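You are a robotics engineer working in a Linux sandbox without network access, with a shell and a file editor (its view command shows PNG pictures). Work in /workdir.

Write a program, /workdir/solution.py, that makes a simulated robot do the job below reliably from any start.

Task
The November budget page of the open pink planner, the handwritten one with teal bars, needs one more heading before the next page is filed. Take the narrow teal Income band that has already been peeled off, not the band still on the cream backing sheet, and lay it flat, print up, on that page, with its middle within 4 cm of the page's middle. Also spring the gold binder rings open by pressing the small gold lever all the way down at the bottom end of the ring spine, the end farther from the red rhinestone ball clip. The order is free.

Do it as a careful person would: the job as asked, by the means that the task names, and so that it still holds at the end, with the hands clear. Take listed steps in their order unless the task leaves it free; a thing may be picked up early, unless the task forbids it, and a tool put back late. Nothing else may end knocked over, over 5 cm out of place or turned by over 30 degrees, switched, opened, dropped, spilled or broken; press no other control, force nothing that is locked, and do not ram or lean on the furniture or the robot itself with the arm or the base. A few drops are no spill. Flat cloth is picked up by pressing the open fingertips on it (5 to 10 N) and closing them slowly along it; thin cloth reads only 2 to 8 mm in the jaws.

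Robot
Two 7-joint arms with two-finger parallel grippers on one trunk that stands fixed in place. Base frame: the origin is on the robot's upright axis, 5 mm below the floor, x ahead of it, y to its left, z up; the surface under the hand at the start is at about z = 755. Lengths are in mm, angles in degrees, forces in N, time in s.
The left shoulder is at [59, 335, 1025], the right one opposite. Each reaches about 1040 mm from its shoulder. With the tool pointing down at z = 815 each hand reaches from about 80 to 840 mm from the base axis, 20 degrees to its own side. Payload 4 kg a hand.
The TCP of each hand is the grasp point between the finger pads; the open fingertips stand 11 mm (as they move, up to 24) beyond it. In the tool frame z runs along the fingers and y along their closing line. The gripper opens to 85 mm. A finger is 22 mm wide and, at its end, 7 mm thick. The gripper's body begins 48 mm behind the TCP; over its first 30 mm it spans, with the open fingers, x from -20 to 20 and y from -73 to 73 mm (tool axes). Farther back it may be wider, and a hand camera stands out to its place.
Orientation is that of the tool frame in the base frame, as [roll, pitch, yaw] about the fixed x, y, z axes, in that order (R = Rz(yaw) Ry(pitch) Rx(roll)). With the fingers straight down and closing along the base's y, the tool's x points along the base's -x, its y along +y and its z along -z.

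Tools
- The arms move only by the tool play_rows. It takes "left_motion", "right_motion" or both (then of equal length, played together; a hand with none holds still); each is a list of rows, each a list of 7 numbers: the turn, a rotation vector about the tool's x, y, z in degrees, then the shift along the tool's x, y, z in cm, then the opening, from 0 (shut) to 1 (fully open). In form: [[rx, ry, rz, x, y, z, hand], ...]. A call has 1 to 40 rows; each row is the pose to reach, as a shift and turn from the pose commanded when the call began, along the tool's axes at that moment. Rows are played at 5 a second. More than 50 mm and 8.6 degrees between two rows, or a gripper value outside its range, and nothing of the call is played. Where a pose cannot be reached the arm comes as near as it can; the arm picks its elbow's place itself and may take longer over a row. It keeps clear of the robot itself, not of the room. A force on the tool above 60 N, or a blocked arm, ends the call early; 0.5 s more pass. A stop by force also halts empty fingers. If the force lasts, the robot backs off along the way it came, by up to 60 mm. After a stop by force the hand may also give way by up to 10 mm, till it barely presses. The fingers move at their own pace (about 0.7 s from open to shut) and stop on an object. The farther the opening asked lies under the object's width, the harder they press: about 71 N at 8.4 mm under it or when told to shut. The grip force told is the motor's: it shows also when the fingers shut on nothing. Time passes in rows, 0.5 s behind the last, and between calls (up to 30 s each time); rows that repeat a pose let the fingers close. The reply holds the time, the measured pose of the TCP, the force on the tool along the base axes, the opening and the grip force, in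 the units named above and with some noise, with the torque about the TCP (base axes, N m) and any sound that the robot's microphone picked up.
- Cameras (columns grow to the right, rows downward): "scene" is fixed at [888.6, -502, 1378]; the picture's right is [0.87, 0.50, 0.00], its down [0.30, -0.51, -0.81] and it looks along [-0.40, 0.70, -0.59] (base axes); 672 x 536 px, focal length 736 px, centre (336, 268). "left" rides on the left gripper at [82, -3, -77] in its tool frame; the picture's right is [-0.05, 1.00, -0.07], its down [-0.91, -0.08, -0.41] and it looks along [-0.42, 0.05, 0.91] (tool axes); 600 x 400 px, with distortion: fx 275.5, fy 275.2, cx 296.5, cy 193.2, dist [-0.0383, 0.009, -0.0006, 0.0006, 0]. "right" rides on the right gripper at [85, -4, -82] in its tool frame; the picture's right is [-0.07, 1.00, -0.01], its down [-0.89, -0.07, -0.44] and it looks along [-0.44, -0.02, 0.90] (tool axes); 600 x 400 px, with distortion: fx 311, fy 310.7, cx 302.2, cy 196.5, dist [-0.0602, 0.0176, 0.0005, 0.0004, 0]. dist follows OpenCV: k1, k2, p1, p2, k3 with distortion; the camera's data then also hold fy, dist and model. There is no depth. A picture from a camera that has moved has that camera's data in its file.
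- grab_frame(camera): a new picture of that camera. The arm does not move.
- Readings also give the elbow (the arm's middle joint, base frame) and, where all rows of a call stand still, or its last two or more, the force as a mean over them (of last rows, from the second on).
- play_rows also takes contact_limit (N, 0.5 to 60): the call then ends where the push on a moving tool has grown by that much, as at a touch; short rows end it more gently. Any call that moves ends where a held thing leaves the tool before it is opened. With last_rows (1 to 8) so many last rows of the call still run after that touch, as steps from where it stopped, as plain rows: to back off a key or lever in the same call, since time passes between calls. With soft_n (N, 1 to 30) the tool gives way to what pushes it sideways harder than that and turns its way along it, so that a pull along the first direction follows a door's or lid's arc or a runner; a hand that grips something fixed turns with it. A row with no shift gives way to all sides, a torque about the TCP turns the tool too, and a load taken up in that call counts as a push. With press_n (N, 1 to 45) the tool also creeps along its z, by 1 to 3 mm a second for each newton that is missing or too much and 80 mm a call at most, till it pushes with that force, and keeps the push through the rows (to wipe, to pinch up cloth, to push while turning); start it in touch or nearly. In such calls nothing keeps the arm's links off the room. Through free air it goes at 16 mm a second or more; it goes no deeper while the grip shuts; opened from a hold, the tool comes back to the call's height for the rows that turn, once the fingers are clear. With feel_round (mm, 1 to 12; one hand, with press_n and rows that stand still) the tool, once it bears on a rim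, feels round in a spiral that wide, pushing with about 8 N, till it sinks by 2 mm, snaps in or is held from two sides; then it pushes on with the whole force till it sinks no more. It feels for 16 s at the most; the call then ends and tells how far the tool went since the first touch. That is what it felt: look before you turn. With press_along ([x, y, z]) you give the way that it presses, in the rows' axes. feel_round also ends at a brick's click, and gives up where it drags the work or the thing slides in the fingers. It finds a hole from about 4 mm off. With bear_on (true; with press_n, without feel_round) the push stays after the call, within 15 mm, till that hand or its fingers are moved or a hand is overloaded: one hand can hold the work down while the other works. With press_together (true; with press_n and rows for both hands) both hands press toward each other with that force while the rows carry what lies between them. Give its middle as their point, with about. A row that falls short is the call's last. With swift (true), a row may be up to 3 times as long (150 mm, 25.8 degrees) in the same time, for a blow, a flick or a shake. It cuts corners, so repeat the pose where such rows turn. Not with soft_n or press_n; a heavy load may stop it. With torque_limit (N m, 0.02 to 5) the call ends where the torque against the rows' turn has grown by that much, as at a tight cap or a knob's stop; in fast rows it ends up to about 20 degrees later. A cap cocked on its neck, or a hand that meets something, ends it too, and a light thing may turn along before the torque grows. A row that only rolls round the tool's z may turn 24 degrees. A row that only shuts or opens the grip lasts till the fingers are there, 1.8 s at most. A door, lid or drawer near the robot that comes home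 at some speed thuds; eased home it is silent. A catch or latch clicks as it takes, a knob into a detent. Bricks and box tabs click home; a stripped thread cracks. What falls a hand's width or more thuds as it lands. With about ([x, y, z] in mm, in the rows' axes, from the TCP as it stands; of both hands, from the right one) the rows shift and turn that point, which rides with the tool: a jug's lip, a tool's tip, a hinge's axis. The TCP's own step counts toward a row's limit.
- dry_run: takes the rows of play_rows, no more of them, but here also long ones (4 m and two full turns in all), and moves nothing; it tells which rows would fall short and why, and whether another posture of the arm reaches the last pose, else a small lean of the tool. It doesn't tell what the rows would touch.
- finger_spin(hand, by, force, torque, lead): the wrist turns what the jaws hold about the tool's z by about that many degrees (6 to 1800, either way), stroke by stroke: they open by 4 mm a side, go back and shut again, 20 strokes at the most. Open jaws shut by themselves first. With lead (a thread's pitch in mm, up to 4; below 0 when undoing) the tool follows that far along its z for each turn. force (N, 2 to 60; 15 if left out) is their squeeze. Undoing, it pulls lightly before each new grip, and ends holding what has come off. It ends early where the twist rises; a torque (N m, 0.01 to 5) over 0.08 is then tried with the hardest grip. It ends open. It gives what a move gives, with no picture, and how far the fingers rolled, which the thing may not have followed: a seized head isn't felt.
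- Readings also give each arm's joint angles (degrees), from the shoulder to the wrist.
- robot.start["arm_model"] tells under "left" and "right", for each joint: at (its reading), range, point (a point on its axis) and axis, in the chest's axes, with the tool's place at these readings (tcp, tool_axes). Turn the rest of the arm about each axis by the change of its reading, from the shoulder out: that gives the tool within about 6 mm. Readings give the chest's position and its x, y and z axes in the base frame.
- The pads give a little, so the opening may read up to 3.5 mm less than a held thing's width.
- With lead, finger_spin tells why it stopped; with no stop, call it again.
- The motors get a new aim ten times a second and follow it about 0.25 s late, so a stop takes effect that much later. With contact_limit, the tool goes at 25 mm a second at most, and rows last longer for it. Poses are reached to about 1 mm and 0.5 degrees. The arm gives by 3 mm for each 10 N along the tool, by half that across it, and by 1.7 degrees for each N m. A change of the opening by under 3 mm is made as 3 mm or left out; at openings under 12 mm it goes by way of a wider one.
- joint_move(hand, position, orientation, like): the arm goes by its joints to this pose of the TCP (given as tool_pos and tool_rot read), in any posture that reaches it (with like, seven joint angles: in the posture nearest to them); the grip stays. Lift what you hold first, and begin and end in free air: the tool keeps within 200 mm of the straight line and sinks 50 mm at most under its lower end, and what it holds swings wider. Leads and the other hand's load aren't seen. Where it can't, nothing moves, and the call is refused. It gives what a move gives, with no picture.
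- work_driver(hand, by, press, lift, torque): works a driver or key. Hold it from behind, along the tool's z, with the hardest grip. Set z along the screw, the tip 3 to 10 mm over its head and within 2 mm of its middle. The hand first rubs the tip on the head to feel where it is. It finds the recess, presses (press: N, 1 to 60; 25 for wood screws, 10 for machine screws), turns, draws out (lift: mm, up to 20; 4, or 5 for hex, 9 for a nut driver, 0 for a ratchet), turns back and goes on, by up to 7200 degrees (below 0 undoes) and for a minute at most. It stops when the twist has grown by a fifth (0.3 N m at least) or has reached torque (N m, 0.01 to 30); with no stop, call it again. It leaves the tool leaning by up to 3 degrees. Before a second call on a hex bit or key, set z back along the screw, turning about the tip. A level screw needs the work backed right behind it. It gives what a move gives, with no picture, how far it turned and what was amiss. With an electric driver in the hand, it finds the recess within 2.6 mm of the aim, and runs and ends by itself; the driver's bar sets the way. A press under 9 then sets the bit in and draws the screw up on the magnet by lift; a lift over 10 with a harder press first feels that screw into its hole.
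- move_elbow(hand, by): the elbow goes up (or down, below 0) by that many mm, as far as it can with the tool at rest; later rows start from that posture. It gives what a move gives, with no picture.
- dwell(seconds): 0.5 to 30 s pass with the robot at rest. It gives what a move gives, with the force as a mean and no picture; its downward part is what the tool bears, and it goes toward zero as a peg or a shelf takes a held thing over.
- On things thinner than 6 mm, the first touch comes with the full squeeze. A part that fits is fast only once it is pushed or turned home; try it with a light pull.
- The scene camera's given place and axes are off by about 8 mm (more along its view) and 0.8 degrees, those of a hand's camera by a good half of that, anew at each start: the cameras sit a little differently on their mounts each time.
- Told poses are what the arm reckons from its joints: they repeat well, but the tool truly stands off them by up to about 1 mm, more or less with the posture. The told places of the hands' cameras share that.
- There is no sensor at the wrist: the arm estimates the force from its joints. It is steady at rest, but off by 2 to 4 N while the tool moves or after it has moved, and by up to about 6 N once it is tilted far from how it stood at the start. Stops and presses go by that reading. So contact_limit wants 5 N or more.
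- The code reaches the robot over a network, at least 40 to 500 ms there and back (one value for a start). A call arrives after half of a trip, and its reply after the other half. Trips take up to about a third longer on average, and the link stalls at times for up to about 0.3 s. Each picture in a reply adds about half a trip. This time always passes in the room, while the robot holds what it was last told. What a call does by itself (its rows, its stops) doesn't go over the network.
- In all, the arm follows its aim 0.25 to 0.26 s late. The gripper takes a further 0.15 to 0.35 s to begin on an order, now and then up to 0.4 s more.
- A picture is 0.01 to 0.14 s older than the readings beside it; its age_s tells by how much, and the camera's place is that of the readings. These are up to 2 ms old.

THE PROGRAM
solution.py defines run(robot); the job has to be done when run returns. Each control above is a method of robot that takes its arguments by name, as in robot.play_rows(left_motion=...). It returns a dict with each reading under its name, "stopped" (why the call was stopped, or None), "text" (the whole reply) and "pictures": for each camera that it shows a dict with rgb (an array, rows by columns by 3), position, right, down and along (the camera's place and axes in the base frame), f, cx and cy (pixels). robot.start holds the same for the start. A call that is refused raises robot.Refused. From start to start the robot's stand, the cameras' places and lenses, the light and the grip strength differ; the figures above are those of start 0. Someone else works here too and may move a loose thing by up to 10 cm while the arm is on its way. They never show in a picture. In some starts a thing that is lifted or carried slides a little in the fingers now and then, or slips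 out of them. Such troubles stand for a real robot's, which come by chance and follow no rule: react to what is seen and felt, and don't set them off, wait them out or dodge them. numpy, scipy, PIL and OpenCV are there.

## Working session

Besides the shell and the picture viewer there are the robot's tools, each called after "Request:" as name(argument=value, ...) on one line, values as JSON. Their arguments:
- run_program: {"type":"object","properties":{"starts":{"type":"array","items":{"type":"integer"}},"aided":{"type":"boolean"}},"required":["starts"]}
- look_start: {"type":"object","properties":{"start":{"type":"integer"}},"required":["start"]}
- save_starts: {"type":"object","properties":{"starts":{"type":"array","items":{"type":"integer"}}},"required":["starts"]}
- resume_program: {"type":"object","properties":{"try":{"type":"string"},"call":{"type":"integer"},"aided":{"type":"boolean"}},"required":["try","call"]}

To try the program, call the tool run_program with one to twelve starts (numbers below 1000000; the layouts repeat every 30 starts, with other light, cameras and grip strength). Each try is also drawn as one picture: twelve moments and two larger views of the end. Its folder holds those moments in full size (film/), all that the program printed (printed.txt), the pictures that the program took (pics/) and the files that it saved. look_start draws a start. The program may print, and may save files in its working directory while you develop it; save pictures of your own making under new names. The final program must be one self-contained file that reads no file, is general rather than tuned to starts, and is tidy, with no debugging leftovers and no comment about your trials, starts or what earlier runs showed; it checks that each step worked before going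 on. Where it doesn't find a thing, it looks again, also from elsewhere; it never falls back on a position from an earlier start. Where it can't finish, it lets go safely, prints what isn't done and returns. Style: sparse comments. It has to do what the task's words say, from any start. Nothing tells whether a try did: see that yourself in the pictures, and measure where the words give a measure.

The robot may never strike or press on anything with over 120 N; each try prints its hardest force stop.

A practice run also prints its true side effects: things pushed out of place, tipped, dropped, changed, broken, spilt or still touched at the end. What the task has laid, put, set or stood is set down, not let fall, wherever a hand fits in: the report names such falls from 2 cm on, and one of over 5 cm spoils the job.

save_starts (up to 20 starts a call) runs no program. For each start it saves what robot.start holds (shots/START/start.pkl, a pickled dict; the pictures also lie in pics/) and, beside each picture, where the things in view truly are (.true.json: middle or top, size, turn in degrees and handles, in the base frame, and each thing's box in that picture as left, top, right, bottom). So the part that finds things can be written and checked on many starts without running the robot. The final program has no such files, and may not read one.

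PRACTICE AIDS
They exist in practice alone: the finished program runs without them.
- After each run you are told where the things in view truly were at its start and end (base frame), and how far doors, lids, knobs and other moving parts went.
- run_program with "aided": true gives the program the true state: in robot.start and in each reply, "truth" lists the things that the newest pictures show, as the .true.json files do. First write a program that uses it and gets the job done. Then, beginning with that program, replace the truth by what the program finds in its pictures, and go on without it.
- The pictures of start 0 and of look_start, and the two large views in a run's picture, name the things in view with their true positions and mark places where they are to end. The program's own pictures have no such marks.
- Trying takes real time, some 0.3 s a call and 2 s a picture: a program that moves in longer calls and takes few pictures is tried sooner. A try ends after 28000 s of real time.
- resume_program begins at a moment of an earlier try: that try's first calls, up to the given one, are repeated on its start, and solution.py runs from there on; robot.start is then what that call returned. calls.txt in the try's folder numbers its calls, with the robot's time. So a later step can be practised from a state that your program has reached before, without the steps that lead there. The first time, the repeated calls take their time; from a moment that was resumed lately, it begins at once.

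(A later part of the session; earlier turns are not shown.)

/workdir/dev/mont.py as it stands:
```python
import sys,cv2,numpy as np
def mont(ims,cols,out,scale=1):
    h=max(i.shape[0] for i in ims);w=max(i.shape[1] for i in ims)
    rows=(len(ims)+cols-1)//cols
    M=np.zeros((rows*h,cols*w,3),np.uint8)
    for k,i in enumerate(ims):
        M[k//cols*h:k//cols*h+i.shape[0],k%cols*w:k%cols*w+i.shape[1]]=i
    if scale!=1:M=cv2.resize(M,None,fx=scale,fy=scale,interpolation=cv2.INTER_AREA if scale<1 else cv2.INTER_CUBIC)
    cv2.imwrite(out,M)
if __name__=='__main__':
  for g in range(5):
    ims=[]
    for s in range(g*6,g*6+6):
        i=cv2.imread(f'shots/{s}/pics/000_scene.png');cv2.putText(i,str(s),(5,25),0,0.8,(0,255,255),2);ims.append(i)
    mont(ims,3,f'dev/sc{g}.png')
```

```bash
cd /workdir && ls runs | tail -30 && ls runs/014_start678021 runs/014_start678021/* && cat runs/014_start678021/calls.txt && cat runs/014_start678021/printed.txt
```

```text
011_start600023
011_start6024
011_start9025
012_start10
012_start11
012_start12
012_start18
012_start28
013_start106206
013_start217307
013_start328408
013_start439528
013_start510000
013_start540613
013_start621301
013_start733233
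013_start84004
013_start95105
014_start123011
014_start234012
014_start345014
014_start456015
014_start567019
014_start678021
014_start771007
014_start789023
014_start882008
014_start891002
014_start912020
014_start993009
runs/014_start678021/calls.txt
runs/014_start678021/film.png
runs/014_start678021/printed.txt
runs/014_start678021/solution.py

runs/014_start678021:
calls.txt
film
film.png
pics
printed.txt
solution.py

runs/014_start678021/film:
00_0s.png
01_13s.png
02_26s.png
03_38s.png
04_54s.png
05_68s.png
06_94s.png
07_104s.png
08_121s.png
09_140s.png
10_149s.png
11_165s.png

runs/014_start678021/pics:
000_left.json
000_left.png
000_right.json
000_right.png
000_scene.json
000_scene.png
002_right.json
002_right.png
004_right.json
004_right.png
007_right.json
007_right.png
009_right.json
009_right.png
012_right.json
012_right.png
015_right.json
015_right.png
020_right.json
020_right.png
022_right.json
022_right.png
025_right.json
025_right.png
027_right.json
027_right.png
030_right.json
030_right.png
032_right.json
032_right.png
035_right.json
035_right.png
040_right.json
040_right.png
047_left.json
047_left.png
049_left.json
049_left.png
051_left.json
051_left.png
054_left.json
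054_left.png
056_left.json
056_left.png
060_left.json
060_left.png
062_left.json
062_left.png
067_left.json
067_left.png
070_left.json
070_left.png
075_left.json
075_left.png
076_left.json
076_left.png
086_left.json
086_left.png
087_left.json
087_left.png
092_left.json
092_left.png
100_left.json
100_left.png
101_scene.json
101_scene.png
102_left.json
102_left.png
104_left.json
104_left.png
107_left.json
107_left.png
109_left.json
109_left.png
111_left.json
111_left.png
114_left.json
114_left.png
1 2.3 s play_rows
2 2.4 s grab_frame
3 3.9 s play_rows
4 3.9 s grab_frame
5 7.6 s play_rows
6 7.7 s grab_frame
7 10.1 s play_rows
8 10.2 s grab_frame
9 12.6 s play_rows
10 12.7 s grab_frame
11 18.0 s play_rows
12 18.1 s grab_frame
13 21.6 s play_rows
14 25.6 s play_rows
15 27.7 s play_rows
16 27.7 s grab_frame
17 30.1 s play_rows
18 30.1 s grab_frame
19 32.2 s play_rows
20 32.2 s grab_frame
21 35.4 s play_rows
22 35.4 s grab_frame
23 37.7 s play_rows
24 37.8 s grab_frame
25 40.1 s play_rows
26 40.1 s grab_frame
27 45.4 s play_rows
28 45.5 s grab_frame
29 48.3 s play_rows
30 54.4 s play_rows
31 56.2 s play_rows
32 56.2 s grab_frame
33 58.9 s play_rows
34 62.4 s play_rows
35 67.4 s joint_move
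36 68.2 s play_rows
37 68.2 s grab_frame
38 69.5 s play_rows
39 69.6 s grab_frame
40 73.0 s play_rows
41 73.1 s grab_frame
42 76.1 s play_rows
43 76.2 s grab_frame
44 80.0 s play_rows
45 80.0 s grab_frame
46 87.6 s joint_move
47 88.8 s play_rows
48 88.8 s grab_frame
49 91.2 s play_rows
50 91.3 s grab_frame
51 93.9 s play_rows
52 95.7 s play_rows
53 97.0 s play_rows
54 97.1 s grab_frame
55 99.1 s play_rows
56 99.1 s grab_frame
57 100.8 s play_rows
58 103.5 s play_rows
59 104.3 s play_rows
60 104.3 s grab_frame
61 104.5 s grab_frame
62 106.0 s play_rows
63 114.6 s play_rows
64 115.4 s play_rows
65 117.2 s play_rows
66 118.9 s play_rows
67 120.5 s play_rows
68 121.3 s play_rows
69 121.3 s grab_frame
70 121.5 s grab_frame
71 122.8 s play_rows
72 126.5 s play_rows
73 128.4 s play_rows
74 128.5 s grab_frame
75 129.8 s play_rows
76 132.3 s play_rows
77 133.8 s play_rows
78 134.6 s play_rows
79 139.7 s joint_move
80 140.5 s play_rows
81 140.6 s grab_frame
82 140.8 s grab_frame
83 140.9 s grab_frame
84 146.3 s play_rows
85 146.4 s grab_frame
86 148.9 s play_rows
87 148.9 s grab_frame
88 151.9 s play_rows
89 152.0 s grab_frame
90 155.1 s play_rows
91 155.2 s grab_frame
92 158.6 s play_rows
93 158.7 s grab_frame
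94 160.5 s play_rows
95 163.4 s play_rows
96 164.2 s play_rows
97 165.0 s play_rows
Done: opening the rings
Not done: laying the band on the page (the peeled band was not found)
Done: clearing the hands
```

```bash
cd /workdir && cat dev/p2.py
```

```text
def see_strip(picture, near, within=70):
    """The whole narrow teal strip closest to `near`, taken to lie at that height."""
    strips = [bar for bar in find_strips(TopView(picture, near, within + 70))
              if bar.whole and bar.length > 100 and gap(bar.centre, near) < within]
    return min(strips, key=lambda bar: gap(bar.centre, near), default=None)


@dataclass
class Page:
    """The November page, known by its wide foot bar and the ring lever beside that bar."""
    foot: np.ndarray      # the bar's ends: at the spine, at the outer edge
    lever: np.ndarray

    @property
    def outward(self):
        return heading(yaw_of(self.foot[1] - self.foot[0]))

    @property
    def upward(self):
        side = np.cross(UP, self.outward)
        return side if side @ (self.foot[0] - self.lever) > 0 else -side

    @property
    def middle(self):
        return self.foot.mean(0) + gap(*self.foot) * (0.625 * self.upward + 0.05 * self.outward)

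    def points(self):
        return np.vstack([self.foot, self.lever])

    def moved_to(self, bar):
        foot = bar.ends(self.outward)
        turn = Rotation.from_euler("z", yaw_of(foot[1] - foot[0]) - yaw_of(self.outward), degrees=True)
        return Page(foot, foot[0] + turn.apply(self.lever - self.foot[0]))


def see_lever(picture, near, within):
    view = TopView(picture, near, within + 20, 0.25)
    knobs = [points.mean(0) for points in view.blobs(view.gold(), 35, 7, 4.5)
             if np.ptp(points, axis=0).max() < 24]
    return min((knob for knob in knobs if gap(knob, near) < within), key=lambda knob: gap(knob, near), default=None)


def foot_bars(picture, near):
    return [bar for bar in TopView(picture, near, 220).bars()
            if is_wide_bar(bar) and bar.whole and 3.6 < bar.length / bar.width < 5]


def see_page(picture, near):
    """The page whose foot bar lies near `near`. The lever is the gold knob off one of the bar's corners."""
    for bar in foot_bars(picture, near):
        for foot in (bar.ends(), bar.ends()[::-1]):
            outward = unit(foot[1] - foot[0])
            for side in (np.cross(UP, outward), np.cross(outward, UP)):
                lever = see_lever(picture, foot[0] + bar.length * (0.25 * side - 0.11 * outward) - 3 * UP, 10)
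                if lever is not None:
                    return Page(foot, lever)
    return None


def rings_open(picture, lever, upward):
    """True where no gold arches cross the spine any more, above the pressed lever near `lever`."""
    lever = see_lever(picture, lever, 15)
    if lever is None:
        return False
    line = lever + (LEVER_TRAVEL + 10) * UP + np.arange(15, 85, 0.5)[:, None] * upward
    _, g, b = picture.colours(line[None])[0].T
    note("arches", float(np.percentile(g - b, 95) - np.median(g - b)), 0)
    return np.percentile(g - b, 95) - np.median(g - b) < 0.08


def see_held(picture, tool_pos, tool_rot, ends):
    """The band's ends (held, free) in the tool's axes, from the part that sticks out of the jaws."""
    guess = tool_pos + ends @ tool_rot.T
    found = []
    for strip in find_strips(TopView(picture, guess.mean(0), 110)):
        inner, free = (picture.slide(strip.ends(guess[1] - guess[0]), tool_pos, tool_rot[:, 1]) - tool_pos) @ tool_rot
        if gap(inner, [-FINGER_WIDTH / 2, 0, GRASP_DEPTH]) < 30:
            found.append(np.array([free + gap(*ends) * unit(inner - free), free]))
    return min(found, key=lambda seen: gap(seen, ends), default=None)


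def triangulate(sightings):
    """Points seen in several pictures of one camera; refines that camera's mount along with them.

    Gives None where the pictures disagree, as when the thing was moved in between.
    """
    sightings = [(picture, picture.project(points), points) for picture, points in sightings]
    while len(sightings) >= 4:
        mount, guess = sightings[-1][0].mount, sightings[-1][2]

        def misses(x):
            return np.array([picture.project(x[6:].reshape(-1, 3), x[:6]) - pixels
                             for picture, pixels, _ in sightings])

        def residuals(x):
            return np.r_[misses(x).ravel() / 0.6, x[:6] / np.repeat([0.4, 4.0], 3)]

        x = least_squares(residuals, np.r_[mount, guess.ravel()]).x
        worst = np.linalg.norm(misses(x), axis=2).max(1)
        note("tri", x[:6], x[6:], worst)
        if worst.max() < 2.5:
            mount[:] = x[:6]
            return x[6:].reshape(-1, 3)
        del sightings[worst.argmax()]
    return None


# ---------------------------------------------------------------- motion

class Trouble(Exception):
    """A step did not work out."""


class Arm:
    def __init__(self, robot, hand):
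        self.robot, self.hand = robot, hand
        self.mount = np.zeros(6)
        self.stops = 0
        self.read(robot.start)
        self.grip = min(robot.start[f"{hand}_grip_width"] / 85, 1.0)
        self.shoulder = np.add(robot.start["chest position"], robot.start["arm_model"][hand]["point"][1])
        place, axes = Picture(robot.start["pictures"][hand], self.mount).pose()
        self.eye = self.rot.T @ (place - self.pos)
        self.sight = self.rot.T @ axes @ unit([0, -0.18, 1])    # a line of sight clear of the fingers

    def read(self, reply):
        self.pos = np.array(reply[f"{self.hand}_tool_pos"], float)
        self.rot = Rotation.from_euler("xyz", reply[f"{self.hand}_tool_rot"], degrees=True).as_matrix()
        self.stops += bool(reply.get("stopped"))
        return reply

    def is_at(self, pos, rot):
        return gap(pos, self.pos) < 5 and Rotation.from_matrix(rot.T @ self.rot).magnitude() < np.radians(2.5)

    def move(self, pos=None, rot=None, grip=None, step=35.0, rest=0, **options):
        """Go in a straight line, `step` mm a row."""
        shift = np.zeros(3) if pos is None else self.rot.T @ (pos - self.pos)
        turn = np.zeros(3) if rot is None else Rotation.from_matrix(self.rot.T @ rot).as_rotvec(degrees=True)
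        self.grip = self.grip if grip is None else grip
        count = int(np.clip(np.ceil(max(np.linalg.norm(shift) / step, np.linalg.norm(turn) / 7.5)), 1, 40 - rest))
        rows = [np.r_[turn * k / count, shift * k / count / 10, self.grip].tolist() for k in range(1, count + 1)]
        return self.read(self.robot.play_rows(**{f"{self.hand}_motion": rows + rows[-1:] * rest}, **options))

    def repose(self, pos, rot, posture):
        """Go through free air into the posture nearest to the given joint angles."""
        try:
            self.read(self.robot.joint_move(
                hand=self.hand, position=pos.tolist(), like=[float(angle) for angle in posture],
                orientation=Rotation.from_matrix(rot).as_euler("xyz", degrees=True).tolist()))
        except self.robot.Refused as why:
            note("refused", str(why))
            self.move(pos, rot)

    def reach(self, pos, rot, **options):
        """Move through free air, changing posture if the straight way falls short."""
        self.move(pos, rot, **options)
        if not self.is_at(pos, rot):
            self.repose(pos, rot, EASY_POSTURE)
        if not self.is_at(pos, rot):
            raise Trouble(f"the {self.hand} hand cannot reach {np.rint(pos)}")

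    def look(self):
        return Picture(self.robot.grab_frame(camera=self.hand)["pictures"][self.hand], self.mount)

    def face(self, target, distance, pitch, roll, swing=0.0, repose=False):
        """Aim the hand's camera at target, turned by `swing` off the line from the shoulder."""
        rot = tool_frame(yaw_of(target - self.shoulder) + swing, pitch, roll)
        pos = target - rot @ (self.eye + distance * self.sight)
        if repose:
            twist = roll - 90 if self.hand == "left" else 90 - roll
            self.repose(pos, rot, EASY_POSTURE[:6] + [twist])
        self.move(pos, rot, grip=1.0)


# ---------------------------------------------------------------- the job

@dataclass
class Pinch:
    """The tool's pose at the rim, and the band's ends (held, free) in the tool's axes."""
    pos: np.ndarray
    rot: np.ndarray
    ends: np.ndarray


def overhang(band, rim, radius):
    """How much of the band's left end level fingers can reach across without touching the mug."""
    behind = max((rim - band.centre) @ np.cross(band.axis, UP) - (FINGERTIP - GRASP_DEPTH), 0)
    return float((band.ends()[1] - rim) @ band.axis - np.sqrt(max(radius ** 2 - behind ** 2, 0)))


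def plan_pinch(band, room):
    free, end = band.ends()
    forward = np.cross(band.axis, UP)
    rot = tool_frame(yaw_of(forward), 0)
    pos = end - min(room - FINGER_WIDTH / 2 - 6, 16) * band.axis - GRASP_DEPTH * forward
    return Pinch(pos + 1.5 * UP, rot, (np.array([end, free]) - pos) @ rot)


def plan_laying(page, ends):
    """The tool's pose with its fingertips on the page and the band level over the page's middle."""
    x, _, z = ends[0] - ends[1]
    skew = np.clip(np.degrees(np.arctan2(z, x)), -25, 25)
    rot = tool_frame(yaw_of(page.upward), LAY_PITCH) @ Rotation.from_euler("y", skew, degrees=True).as_matrix()
    pos = page.middle - 2 * page.upward - rot @ ends.mean(0)
    pos[2] = page.middle[2] + abs(rot[2]) @ [FINGER_WIDTH / 2, FINGER_THICKNESS, FINGERTIP]
    return pos, rot


class Job:
    def __init__(self, robot):
        self.robot = robot
        self.left, self.right = Arm(robot, "left"), Arm(robot, "right")
        self.first_pictures = [Picture(data, np.zeros(6)) for data in robot.start["pictures"].values()]
        self.page = None
        self.pinch = None      # set while the right jaws may hold the band

    def search(self, arm, known, hints, measure, what):
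        """Follow up hints from the first pictures, then from new ones taken from elsewhere."""
        def looks():
            yield known or hints(self.first_pictures)
            yield hints([Picture(self.robot.grab_frame(camera="scene")["pictures"]["scene"], np.zeros(6)), arm.look()])
            for x, y in SEARCH_SPOTS:
                arm.face(np.array([x, y, TABLE_Z]), 400, 65, 90)
                yield hints([arm.look()])

        for places in looks():
            found = measure(places[0]) if places else None
            if found:
                return found
        raise Trouble(f"{what} was not found")

    def park(self, arm):
        """Lift the hand and take it to its own side."""
        arm.move(arm.pos + UP * max(TABLE_Z + 250 - arm.pos[2], 0))
        side = np.sign(arm.shoulder[1])
        arm.move(np.array([520, 330 * side, TABLE_Z + 270]), tool_frame(0, 70, 90 + 60 * side), grip=1.0)

    def measure_page(self, near):
        arm, sightings = self.right, []
        arm.face(near, 320, 60, -40)
        for view in [None, (240, 70, -30), (230, 55, 30, -20), (220, 68, 100), (240, 60, 170, 15)]:
            if view:
                arm.face(0.7 * near + 0.3 * page.lever, *view)
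            picture = arm.look()
            seen = see_page(picture, near)
            if seen:
                page, near = seen, seen.foot.mean(0)
                sightings.append((picture, page.points()))
            elif not sightings:
                return None
        points = triangulate(sightings)
        return None if points is None else Page(points[:2], points[2])

    def find_page(self, arm, measure):
        known = [self.page.foot.mean(0)] if self.page else []
        self.page = self.search(arm, known, page_hints, measure, "the November page")
        return self.page

    def open_rings(self):
        arm, presses = self.right, 0
        for _ in range(6):
            page = self.find_page(arm, self.measure_page)
            note("page", page.lever, page.middle)
            # The fingertips' far edge goes just past the lever's middle, short of the pages.
            rot = tool_frame(yaw_of(page.upward), PRESS_PITCH)
            touch = page.lever + 2 * page.upward - rot @ [0, FINGER_THICKNESS, FINGERTIP]
            hover = touch + 60 * UP - 15 * page.upward
            arm.reach(hover, rot, grip=0.0)
            picture = arm.look()
            if see_lever(picture, page.lever, 2.5) is None:
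                continue
            if presses and rings_open(picture, page.lever, page.upward):
                return
            if presses == len(PRESS_FORCES):
                break
            if not arm.move(touch + 9 * UP, rot, step=5, contact_limit=10)["stopped"]:
                arm.move(touch - 22 * UP, rot, step=1.2, contact_limit=PRESS_FORCES[presses])
                presses += 1
            arm.move(hover, rot, step=15)
            if presses and rings_open(arm.look(), page.lever - LEVER_TRAVEL * UP, page.upward):
                return
        raise Trouble("the rings did not spring open")

    def measure_band(self, near):
        """The band on the mug's rim, with its axis to the left, and its overhang."""
        arm, sightings = self.left, []
        arm.face(near, 310, 70, 210, repose=True)
        for view in [None, (210, 75, 200), (200, 60, 120, 20), (200, 80, 20), (290, 52, 90, -45)]:
            if view:
                arm.face(near, *view)
            picture = arm.look()
            seen = see_strip(picture, near, 60 if sightings else 130)
            if seen:
                toward = sightings[0][1][1] - sightings[0][1][0] if sightings else None
                near, width = seen.centre, seen.width
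                sightings.append((picture, seen.ends(toward)))
            elif not sightings:
                return None
        ends = triangulate(sightings)
        if ends is None:
            return None
        right_end, left_end = sorted(ends, key=lambda end: end[1])
        band = Bar(ends.mean(0), heading(yaw_of(left_end - right_end)), gap(*ends), width)
        rim, radius, score = find_rim([picture for picture, _ in sightings], band.centre)
        note("band", band.centre, yaw_of(band.axis), band.length, rim, radius, overhang(band, rim, radius), score)
        on_mug = score > 0.6 and band.centre[2] > self.page.middle[2] + 45
        return (band, overhang(band, rim, radius)) if on_mug else None

    def band_in_place(self, band):
        seen = see_strip(self.left.look(), band.centre)
        return seen is not None and abs(seen.ends(band.axis) - band.ends()).max() < 3

    def holding(self, ends):
        """The band's ends in the right tool's axes, or None if it shows from neither of two places."""
        held = see_held(self.left.look(), self.right.pos, self.right.rot, ends)
        if held is None:
            self.left.move(self.left.pos + [40, 0, 40])
            held = see_held(self.left.look(), self.right.pos, self.right.rot, ends)
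        note("held", ends, held)
        return held

    def slide_out(self, band, by):
        """Push the band lengthwise by its right end till its left end sticks out far enough."""
        arm, rot = self.left, tool_frame(yaw_of(-band.axis), 90)
        touch = band.ends()[0] - 5 * UP - FINGER_THICKNESS * band.axis + FINGERTIP * UP
        arm.reach(touch - 8 * band.axis + 45 * UP, rot, grip=0.0)
        if not arm.move(touch - 8 * band.axis, rot, step=5, contact_limit=8)["stopped"]:
            arm.move(touch + by * band.axis, rot, step=2, contact_limit=8)
            arm.move(arm.pos - 5 * band.axis, rot)
        arm.move(arm.pos + 150 * UP, rot)

    def take_band(self):
        """Pinch the end that overhangs the mug by its faces, and lift it."""
        arm, known = self.right, []
        for _ in range(5):
            self.park(arm)
            band, room = self.search(self.left, known, band_hints, self.measure_band, "the peeled band")
            known = [band.centre]
            if room < 15:
                self.slide_out(band, 28 - room)
                continue
            pinch = plan_pinch(band, room)
            ready = pinch.pos - 50 * pinch.rot[:, 2]
            arm.repose(ready + 120 * UP - 60 * pinch.rot[:, 0], tool_frame(yaw_of(pinch.rot[:, 2]), 20), LEVEL_POSTURE)
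            arm.move(ready + 60 * UP, pinch.rot, grip=PINCH_OPENING)
            if self.band_in_place(band):
                arm.move(ready, pinch.rot, step=15)
                if self.band_in_place(band) and self.lift(pinch):
                    return
                arm.move(ready, pinch.rot, step=8)
                arm.move(ready + 60 * UP, pinch.rot, step=15)
            self.park(self.left)
        raise Trouble("the band could not be taken")

    def lift(self, pinch):
        arm = self.right
        arm.move(pinch.pos, pinch.rot, step=8, contact_limit=10)
        if not arm.is_at(pinch.pos, pinch.rot):
            return False
        arm.move(grip=0.0, rest=2)
        self.pinch = pinch
        arm.move(pinch.pos + 40 * UP, pinch.rot, step=10)
        held = self.holding(pinch.ends)
        # A band left on the rim shows, too, but by parallax its free end seems much nearer.
        if held is None or abs(held[1, 0] - pinch.ends[1, 0]) > 12:
            self.put_back()
            return False
        pinch.ends = held
        return True

    def put_back(self):
        """Open the jaws only down at the rim, so that a band in them cannot fall."""
        arm, pinch = self.right, self.pinch
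        if gap(arm.pos, pinch.pos) > 50:
            arm.move(np.r_[arm.pos[:2], pinch.pos[2] + CARRY_HEIGHT])
            arm.move(pinch.pos + CARRY_HEIGHT * UP, pinch.rot)
        arm.move(pinch.pos, pinch.rot, step=8, contact_limit=10)
        arm.move(grip=PINCH_OPENING, rest=2)
        self.pinch = None
        arm.move(arm.pos - 50 * pinch.rot[:, 2], step=8)

    def watch_page(self, near):
        """Look across the page from its outer edge; gives it as it lies now."""
        page = self.page
        near = np.r_[near[:2], page.middle[2]]
        target = near + 45 * page.upward + 30 * UP
        self.left.face(target, 340, 45, 90, yaw_of(-page.outward) - yaw_of(target - self.left.shoulder))
        bars = foot_bars(self.left.look(), near)
        return page.moved_to(min(bars, key=lambda bar: gap(bar.centre, near))) if bars else None

    def carry_band(self):
        """Bring the band level before the page; False if it was lost on the way."""
        arm, pinch = self.right, self.pinch
        stops = arm.stops + self.left.stops
        self.find_page(self.left, self.watch_page)
        arm.move(pinch.pos + CARRY_HEIGHT * UP, step=20)
        for _ in range(4):
            pos, rot = plan_laying(self.page, pinch.ends)
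            arm.reach(pos + 120 * UP - 110 * self.page.upward, rot)
            self.find_page(self.left, self.watch_page)
            held = self.holding(pinch.ends)
            if held is not None:
                pinch.ends = held
            elif arm.stops + self.left.stops > stops:
                self.pinch = None
                return False
            if gap(plan_laying(self.page, pinch.ends)[0], pos) < 10:
                return True
        raise Trouble("the band or the page keeps shifting")

    def lay_band(self):
        """Lower the fingertips onto the page, let the band slide off them, and draw back."""
        arm, page = self.right, self.page
        pos, rot = plan_laying(page, self.pinch.ends)
        arm.move(pos + 23 * UP, rot, step=20)
        for limit in (6, 9, 12):
            arm.move(pos - 10 * UP, rot, step=1.5, contact_limit=limit)
            note("down", arm.pos - pos)
            if gap(arm.pos[:2], pos[:2]) < 10 and arm.pos[2] < pos[2] + 6:
                break
            arm.move(arm.pos + 3 * UP)
        else:
            raise Trouble("the fingers do not get down to the page")
        arm.move(arm.pos + 3 * UP)
        arm.move(grip=0.16, rest=3)
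        self.pinch = None
        arm.move(arm.pos - 25 * page.upward + 5 * UP, step=5)
        arm.move(pos + 120 * UP - 110 * page.upward, rot)

    def band_on_page(self):
        """Its back is white, so a whole teal strip lies print up. The page's own bars are farther out."""
        self.find_page(self.left, self.watch_page)
        band = see_strip(self.left.look(), self.page.middle, 35)
        if band is None:
            self.park(self.right)
            self.left.face(self.page.middle, 260, 70, 90)
            band = see_strip(self.left.look(), self.page.middle, 35)
        note("laid", band)
        return band is not None

    def place_band(self):
        if self.page is None:
            raise Trouble("the November page was not found")
        for _ in range(3):
            self.take_band()
            if self.carry_band():
                self.lay_band()
            if self.band_on_page():
                return
            self.park(self.left)
        raise Trouble("it did not come to lie there")

    def clear_hands(self):
        self.park(self.left)
        if self.pinch:
            self.put_back()
        self.park(self.right)


def run(robot):
    job = Job(robot)
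    for step, what in [(job.open_rings, "opening the rings"), (job.place_band, "laying the band on the page"),
                       (job.clear_hands, "clearing the hands")]:
        try:
            step()
        except (Trouble, robot.Refused) as why:
            print(f"Not done: {what} ({why})")
        else:
            print(f"Done: {what}")
```

```bash
cd /workdir && cat dev/p1.py; cat dev/wrap.py; cat dev/build.sh; cat dev/pm.py
```

```text
"""Open the planner's rings by their lever and lay the peeled teal band on the November page."""
from dataclasses import dataclass

import cv2
import numpy as np
from scipy.optimize import least_squares
from scipy.spatial.transform import Rotation

UP = np.array([0.0, 0.0, 1.0])
TABLE_Z = 755.0        # rough, only for first looks and parking
FINGERTIP = 22.5       # shut fingertips beyond the TCP
FINGER_THICKNESS = 7.0
FINGER_WIDTH = 22.0
GRASP_DEPTH = 12.0     # the band's centre line beyond the TCP
PINCH_OPENING = 0.35
CARRY_HEIGHT = 115.0   # over the rim, for the gripper's body to clear the mug
LAY_PITCH = 52.0
PRESS_PITCH = 75.0
PRESS_FORCES = [18, 30, 45]
LEVER_TRAVEL = 4.0
EASY_POSTURE = [15, 45, -25, 80, 20, 50, 0]
LEVEL_POSTURE = [60, 55, -25, 110, 110, 90, -65]
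SEARCH_SPOTS = [(600, 50), (750, -150), (750, 200), (450, 250), (450, -150)]


def unit(v):
    return np.asarray(v) / np.linalg.norm(v)


def gap(a, b):
    return float(np.linalg.norm(a - b))


def heading(yaw):
    return np.array([np.cos(np.radians(yaw)), np.sin(np.radians(yaw)), 0.0])


def yaw_of(v):
    return float(np.degrees(np.arctan2(v[1], v[0])))


def tool_frame(yaw, pitch, roll=0.0):
    """Fingers point toward yaw and pitch degrees down; at roll 0 the camera is on their left."""
    z = heading(yaw) * np.cos(np.radians(pitch)) - UP * np.sin(np.radians(pitch))
    x = heading(yaw + 90)
    return np.c_[x, np.cross(z, x), z] @ Rotation.from_euler("z", roll, degrees=True).as_matrix()


# ---------------------------------------------------------------- vision

class Picture:
    """A white-balanced picture; `mount` is its camera's correction (turn, shift), refined in place."""

    def __init__(self, data, mount):
        self.mount = mount
        self.told_place = np.array(data["position"], float)
        self.told_axes = np.c_[data["right"], data["down"], data["along"]]
        self.lens = np.array([[data["f"], 0, data["cx"]], [0, data.get("fy", data["f"]), data["cy"]], [0, 0, 1]])
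        self.dist = np.array(data.get("dist", np.zeros(5)), float)
        rgb = np.asarray(data["rgb"], np.float32)
        flat = rgb[::3, ::3].reshape(-1, 3)
        low = flat.min(1)
        pale = flat[(low >= np.percentile(low, 55)) & (low <= np.percentile(low, 90))]
        white = np.maximum(np.median(pale, 0), 1)
        self.rgb = np.minimum(rgb / white, 255 / white.max())

    def pose(self, mount=None):
        mount = self.mount if mount is None else mount
        return (self.told_place + self.told_axes @ mount[3:],
                self.told_axes @ Rotation.from_rotvec(mount[:3], degrees=True).as_matrix())

    def project(self, points, mount=None):
        place, axes = self.pose(mount)
        p = (points - place) @ axes
        depth = np.maximum(p[..., 2], 1.0)
        x, y = np.clip(p[..., 0] / depth, -1.6, 1.6), np.clip(p[..., 1] / depth, -1.6, 1.6)
        k1, k2, p1, p2, k3 = self.dist
        r = x * x + y * y
        u = x * k + 2 * p1 * x * y + p2 * (r + 2 * x * x)
        v = y * k + 2 * p2 * x * y + p1 * (r + 2 * y * y)
        return np.stack([u, v], -1) * self.lens[[0, 1], [0, 1]] + self.lens[:2, 2]

    def colours(self, points):
        """The colours at a grid of points; black outside the picture."""
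        return cv2.remap(self.rgb, self.project(points).astype(np.float32), None, cv2.INTER_LINEAR)

    def hides(self, point):
        """True outside the picture and on the black grippers."""
        colour = self.colours(point[None, None])
        return colour.max() < 0.22 and np.ptp(colour) < 0.06

    def slide(self, points, anchor, normal=UP):
        """Move points along their lines of sight onto the plane through anchor."""
        place = self.pose()[0]
        rays = points - place
        return place + rays * (((anchor - place) @ normal) / (rays @ normal))[..., None]


@dataclass
class Bar:
    """A level rectangle; `whole` is False where an end is hidden or out of the picture."""
    centre: np.ndarray
    axis: np.ndarray
    length: float
    width: float
    whole: bool = True

    def ends(self, toward=None):
        axis = self.axis if toward is None or self.axis @ toward > 0 else -self.axis
        return self.centre + np.outer([-0.5, 0.5], axis * self.length)


class TopView:
    """A picture laid onto the level plane through `centre`: rows run along x, columns along y."""

    def __init__(self, picture, centre, half, step=0.5):
        self.picture, self.step = picture, step
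        self.origin = np.asarray(centre, float) - [half, half, 0]
        n = int(2 * half / step) + 1
        self.rgb = picture.colours(self.world(np.stack(np.mgrid[:n, :n], -1)))

    def world(self, cells):
        return self.origin + self.step * np.concatenate([cells, np.zeros_like(cells[..., :1])], -1)

    def disc(self, size):
        n = int(size / self.step) | 1
        return cv2.getStructuringElement(cv2.MORPH_ELLIPSE, (n, n))

    def blobs(self, mask, least_area, holes, threads=0.0):
        """The points of each patch, with holes and threads up to those sizes taken out."""
        mask = cv2.morphologyEx(mask.astype(np.uint8), cv2.MORPH_CLOSE, self.disc(holes))
        mask = cv2.morphologyEx(mask, cv2.MORPH_OPEN, self.disc(threads))
        count, labels, stats, _ = cv2.connectedComponentsWithStats(mask)
        return [self.world(np.argwhere(labels == i)) for i in range(1, count)
                if stats[i, cv2.CC_STAT_AREA] * self.step ** 2 >= least_area]

    def teal(self):
        r, g, b = np.moveaxis(self.rgb, -1, 0)
        return ((g + b) / 2 - r > 0.33 * (g + b) / 2 + 0.04) & (g > 0.42 * b) & (b > 0.7 * g)

    def gold(self):
        r, g, b = np.moveaxis(self.rgb, -1, 0)
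        return (g - b > 0.15 * g + 0.06) & (g > 0.66 * r) & (r > 0.9 * g)

    def bars(self):
        fits = (self.fit_bar(points) for points in self.blobs(self.teal(), 100, 3.5))
        return [bar for bar in fits if bar]

    def fit_bar(self, points):
        centre = points.mean(0)
        axis = np.linalg.eigh(np.cov((points - centre).T))[1][:, -1]
        for _ in range(2):
            side = np.cross(UP, axis)
            at, low, high = outline((points - centre) @ axis, (points - centre) @ side, 2 * self.step)
            width = np.median(high - low)
            even = abs(high - low - width) < max(0.2 * width, 2.6)
            if even.mean() < 0.65 or even.sum() < 8:
                return None
            slope, offset = np.polyfit(at[even], (low + high)[even] / 2, 1)
            centre, axis = centre + offset * side, unit(axis + slope * side)
        across = (points - centre) @ np.cross(UP, axis)
        core = abs(across) < 0.4 * width + self.step / 2
        if not core.any():
            return None
        _, low, high = outline(across[core], (points[core] - centre) @ axis, 2 * self.step)
        first, last = np.percentile(low, 30), np.percentile(high, 70)
        whole = not any(self.picture.hides(centre + at * axis) for at in (first - 4, last + 4))
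        return Bar(centre + axis * (first + last) / 2, axis, last - first, width, whole)


def outline(along, across, step):
    """Slice points by `along`; gives each slice's place and its least and greatest `across`."""
    slices, index = np.unique(np.rint(along / step), return_inverse=True)
    low, high = np.full(len(slices), np.inf), np.full(len(slices), -np.inf)
    np.minimum.at(low, index, across)
    np.maximum.at(high, index, across)
    return slices * step, low, high


def find_rim(pictures, centre):
    """The mug's rim as the best circle in the level plane through centre: (middle, radius, score)."""
    field = 0
    for picture in pictures:
        view = TopView(picture, centre, 120, 1.0)
        smooth = cv2.GaussianBlur(view.rgb, (0, 0), 0.8)
        slope = np.gradient(smooth, axis=0) + 1j * np.gradient(smooth, axis=1)
        edges = (slope ** 2).mean(-1)
        field = field + edges / (abs(edges) + 0.02 ** 2) / len(pictures)
    i, j = np.mgrid[-54:55, -54:55]
    radii, scores = np.arange(28, 52), []
    for radius in radii:
        ring = np.clip(1 - abs(np.hypot(i, j) - radius), 0, 1)
        kernel = ring / ring.sum() * np.exp(2j * np.arctan2(j, i))
        score = cv2.filter2D(field.real, -1, kernel.real) + cv2.filter2D(field.imag, -1, kernel.imag)
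        scores.append(score[65:-65, 65:-65])
    scores = np.array(scores)
    k, i, j = np.unravel_index(scores.argmax(), scores.shape)
    wall = np.flatnonzero(scores[k:k + 6, i, j] > 0.5 * scores.max())[-1]
    return view.world(np.array([i + 65, j + 65])), float(radii[k] + wall), float(scores.max())


def trace_strip(picture, seed):
    """Follow a piece of narrow teal strip to both its ends, across glints and print."""
    along, across = np.arange(-150, 150.1, 0.5), np.arange(-9, 9.1, 0.5)
    centre, axis = seed.centre, seed.axis
    for _ in range(3):
        side = np.cross(UP, axis)
        r, g, b = np.moveaxis(picture.colours(centre + along[:, None, None] * axis + across[:, None] * side), -1, 0)
        teal = (g + b) / 2 - r
        contrast = teal[:, abs(across) < 2.6].mean(1) - np.maximum(teal[:, abs(across) > 7].min(1), 0)
        level = np.median(contrast[abs(along) < seed.length / 2])
        on = np.flatnonzero(contrast > max(0.45 * level, 0.05))
        runs = np.split(on, np.flatnonzero(np.diff(along[on]) > 10) + 1)
        run = next((run for run in runs if len(run) > 40 and along[run[0]] < 0 < along[run[-1]]), None)
        if run is None:
            return None
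        peak = teal[run].max(1, keepdims=True)
        inside = np.clip((teal[run] / peak - 0.3) / 0.4, 0, 1)
        widths = inside.sum(1) * 0.5
        even = abs(widths - np.median(widths)) <= np.percentile(abs(widths - np.median(widths)), 80)
        slope, offset = np.polyfit(along[run][even], (inside @ across / inside.sum(1))[even], 1)
        first, last = along[run[[0, -1]]]
        axis = unit(axis + slope * side)
        centre = centre + offset * side + axis * (first + last) / 2
    whole = not any(picture.hides(centre + way * ((last - first) / 2 + 4) * axis) for way in (-1, 1))
    return Bar(centre, axis, last - first + 0.5, float(np.median(widths)), whole)


def find_strips(view):
    strips = []
    for seed in sorted(view.bars(), key=lambda bar: -bar.length):
        strip = trace_strip(view.picture, seed) if seed.width < 13 and seed.length > 25 else None
        if strip and strip.width < 13 and 60 < strip.length < 165:
            if all(gap(strip.centre, other.centre) > 5 for other in strips):
                strips.append(strip)
    return strips


def is_wide_bar(bar):
    return 20 < bar.width < 40 and 2 * bar.width < bar.length < 160


def band_hints(pictures):
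    """Places of teal strips that lie across a round rim, likeliest first."""
    hints = [(find_rim([picture], strip.centre)[2], strip.centre) for picture in pictures
             for strip in find_strips(TopView(picture, [550, 0, TABLE_Z + 90], 420, 1.0))]
    return [centre for score, centre in sorted(hints, key=lambda hint: -hint[0]) if score > 0.52]


def page_hints(pictures):
    """Places of wide teal bars, longest first."""
    bars = [bar for picture in pictures
            for bar in TopView(picture, [600, 0, TABLE_Z + 12], 450, 1.0).bars() if is_wide_bar(bar)]
    return [bar.centre for bar in sorted(bars, key=lambda bar: -bar.length)]


import pickle as _pickle
_LOG = []
def note(*a):
    import copy; _LOG.append(("note", copy.deepcopy([vars(x) if isinstance(x, (Bar, Page)) else x for x in a]), None))
class _Spy:
    def __init__(s, r): s._r = r; s.start = r.start; s.Refused = r.Refused; _LOG.append(("start", {}, r.start))
    def __getattr__(s, n):
        def f(**k):
            try: d = getattr(s._r, n)(**k)
            except s.Refused as e:
                note("REFUSED", n, str(e)); raise
            _LOG.append((n, k, d)); return d
        return f
_run = run
def run(robot):
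    try: _run(_Spy(robot))
    finally: _pickle.dump(_LOG, open("log.pkl", "wb"))
cd /workdir; cat dev/p1.py dev/p2.py | grep -v '^ *note(' > solution.py
python3 -c "import solution" && ! grep -n 'note(\|pickle\|truth\|open("' solution.py; awk 'length>120{print FILENAME": long line "FNR}' solution.py; wc -l solution.py
import sys,glob;sys.path.insert(0,'/workdir/dev')
from mont import *
r=glob.glob(f'/workdir/runs/{sys.argv[1]}*')[0];cols=int(sys.argv[2]);sc=float(sys.argv[3])
fs=sorted(glob.glob(r+'/pics/*.png'))[3:]
if len(sys.argv)>4: fs=eval('fs['+sys.argv[4]+']')
ims=[]
for f in fs:
    i=cv2.imread(f);cv2.putText(i,f.split('/')[-1][:-4],(5,20),0,0.6,(0,0,255),2);ims.append(i)
mont(ims,cols,'/workdir/dev/a.png',sc)
```

View /workdir/runs/014_start678021/film.png

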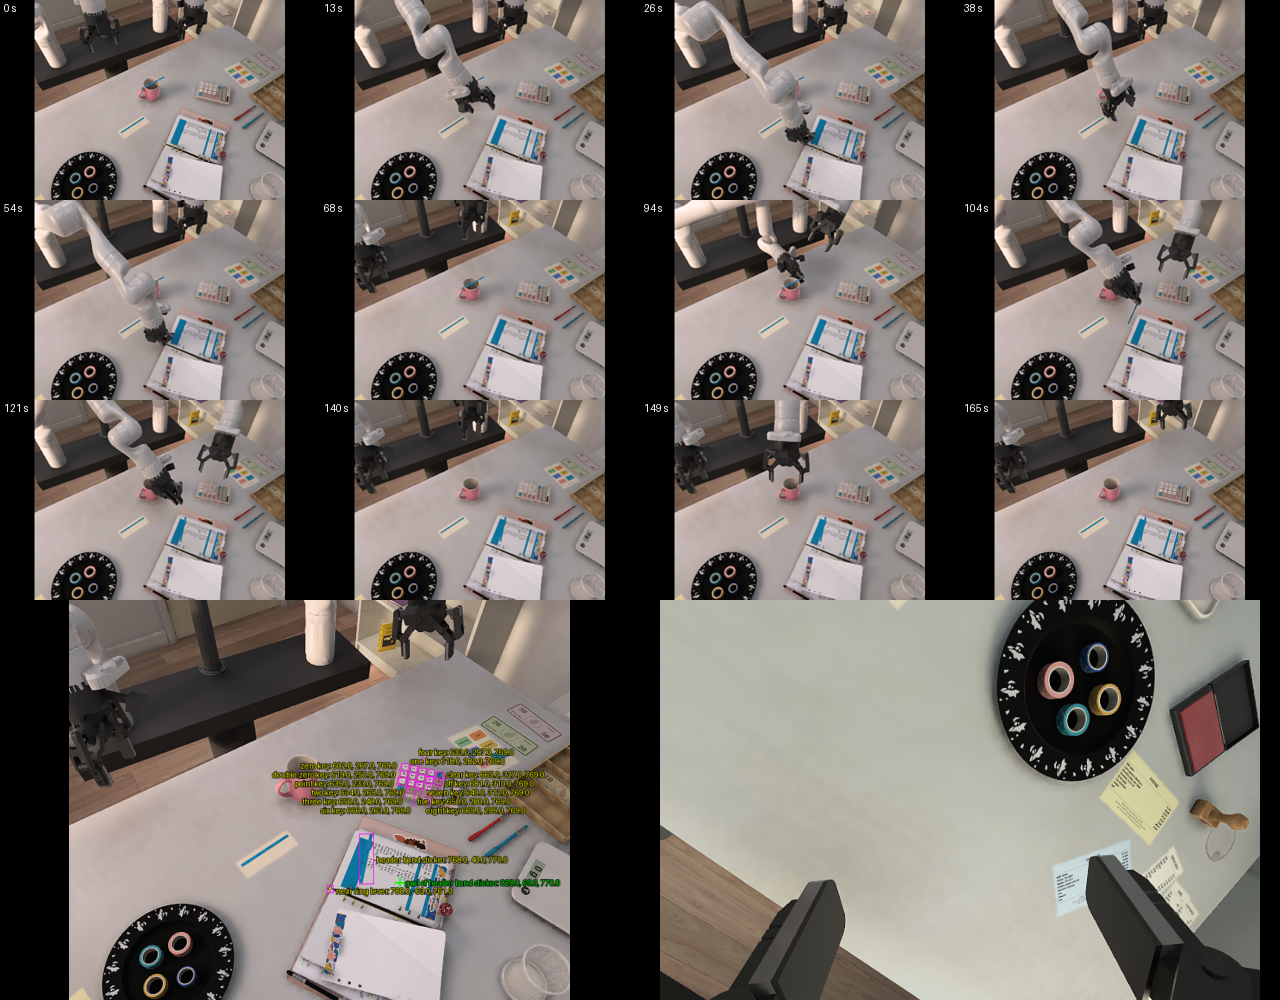

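```bash
cd /workdir && python3 dev/pm.py 014_start678021 3 1.0 '20:32' && ls runs/014_start678021/pics/*.png | sed -n '24,35p'
```

```text
runs/014_start678021/pics/062_left.png
runs/014_start678021/pics/067_left.png
runs/014_start678021/pics/070_left.png
runs/014_start678021/pics/075_left.png
runs/014_start678021/pics/076_left.png
runs/014_start678021/pics/086_left.png
runs/014_start678021/pics/087_left.png
runs/014_start678021/pics/092_left.png
runs/014_start678021/pics/100_left.png
runs/014_start678021/pics/101_scene.png
runs/014_start678021/pics/102_left.png
runs/014_start678021/pics/104_left.png
```

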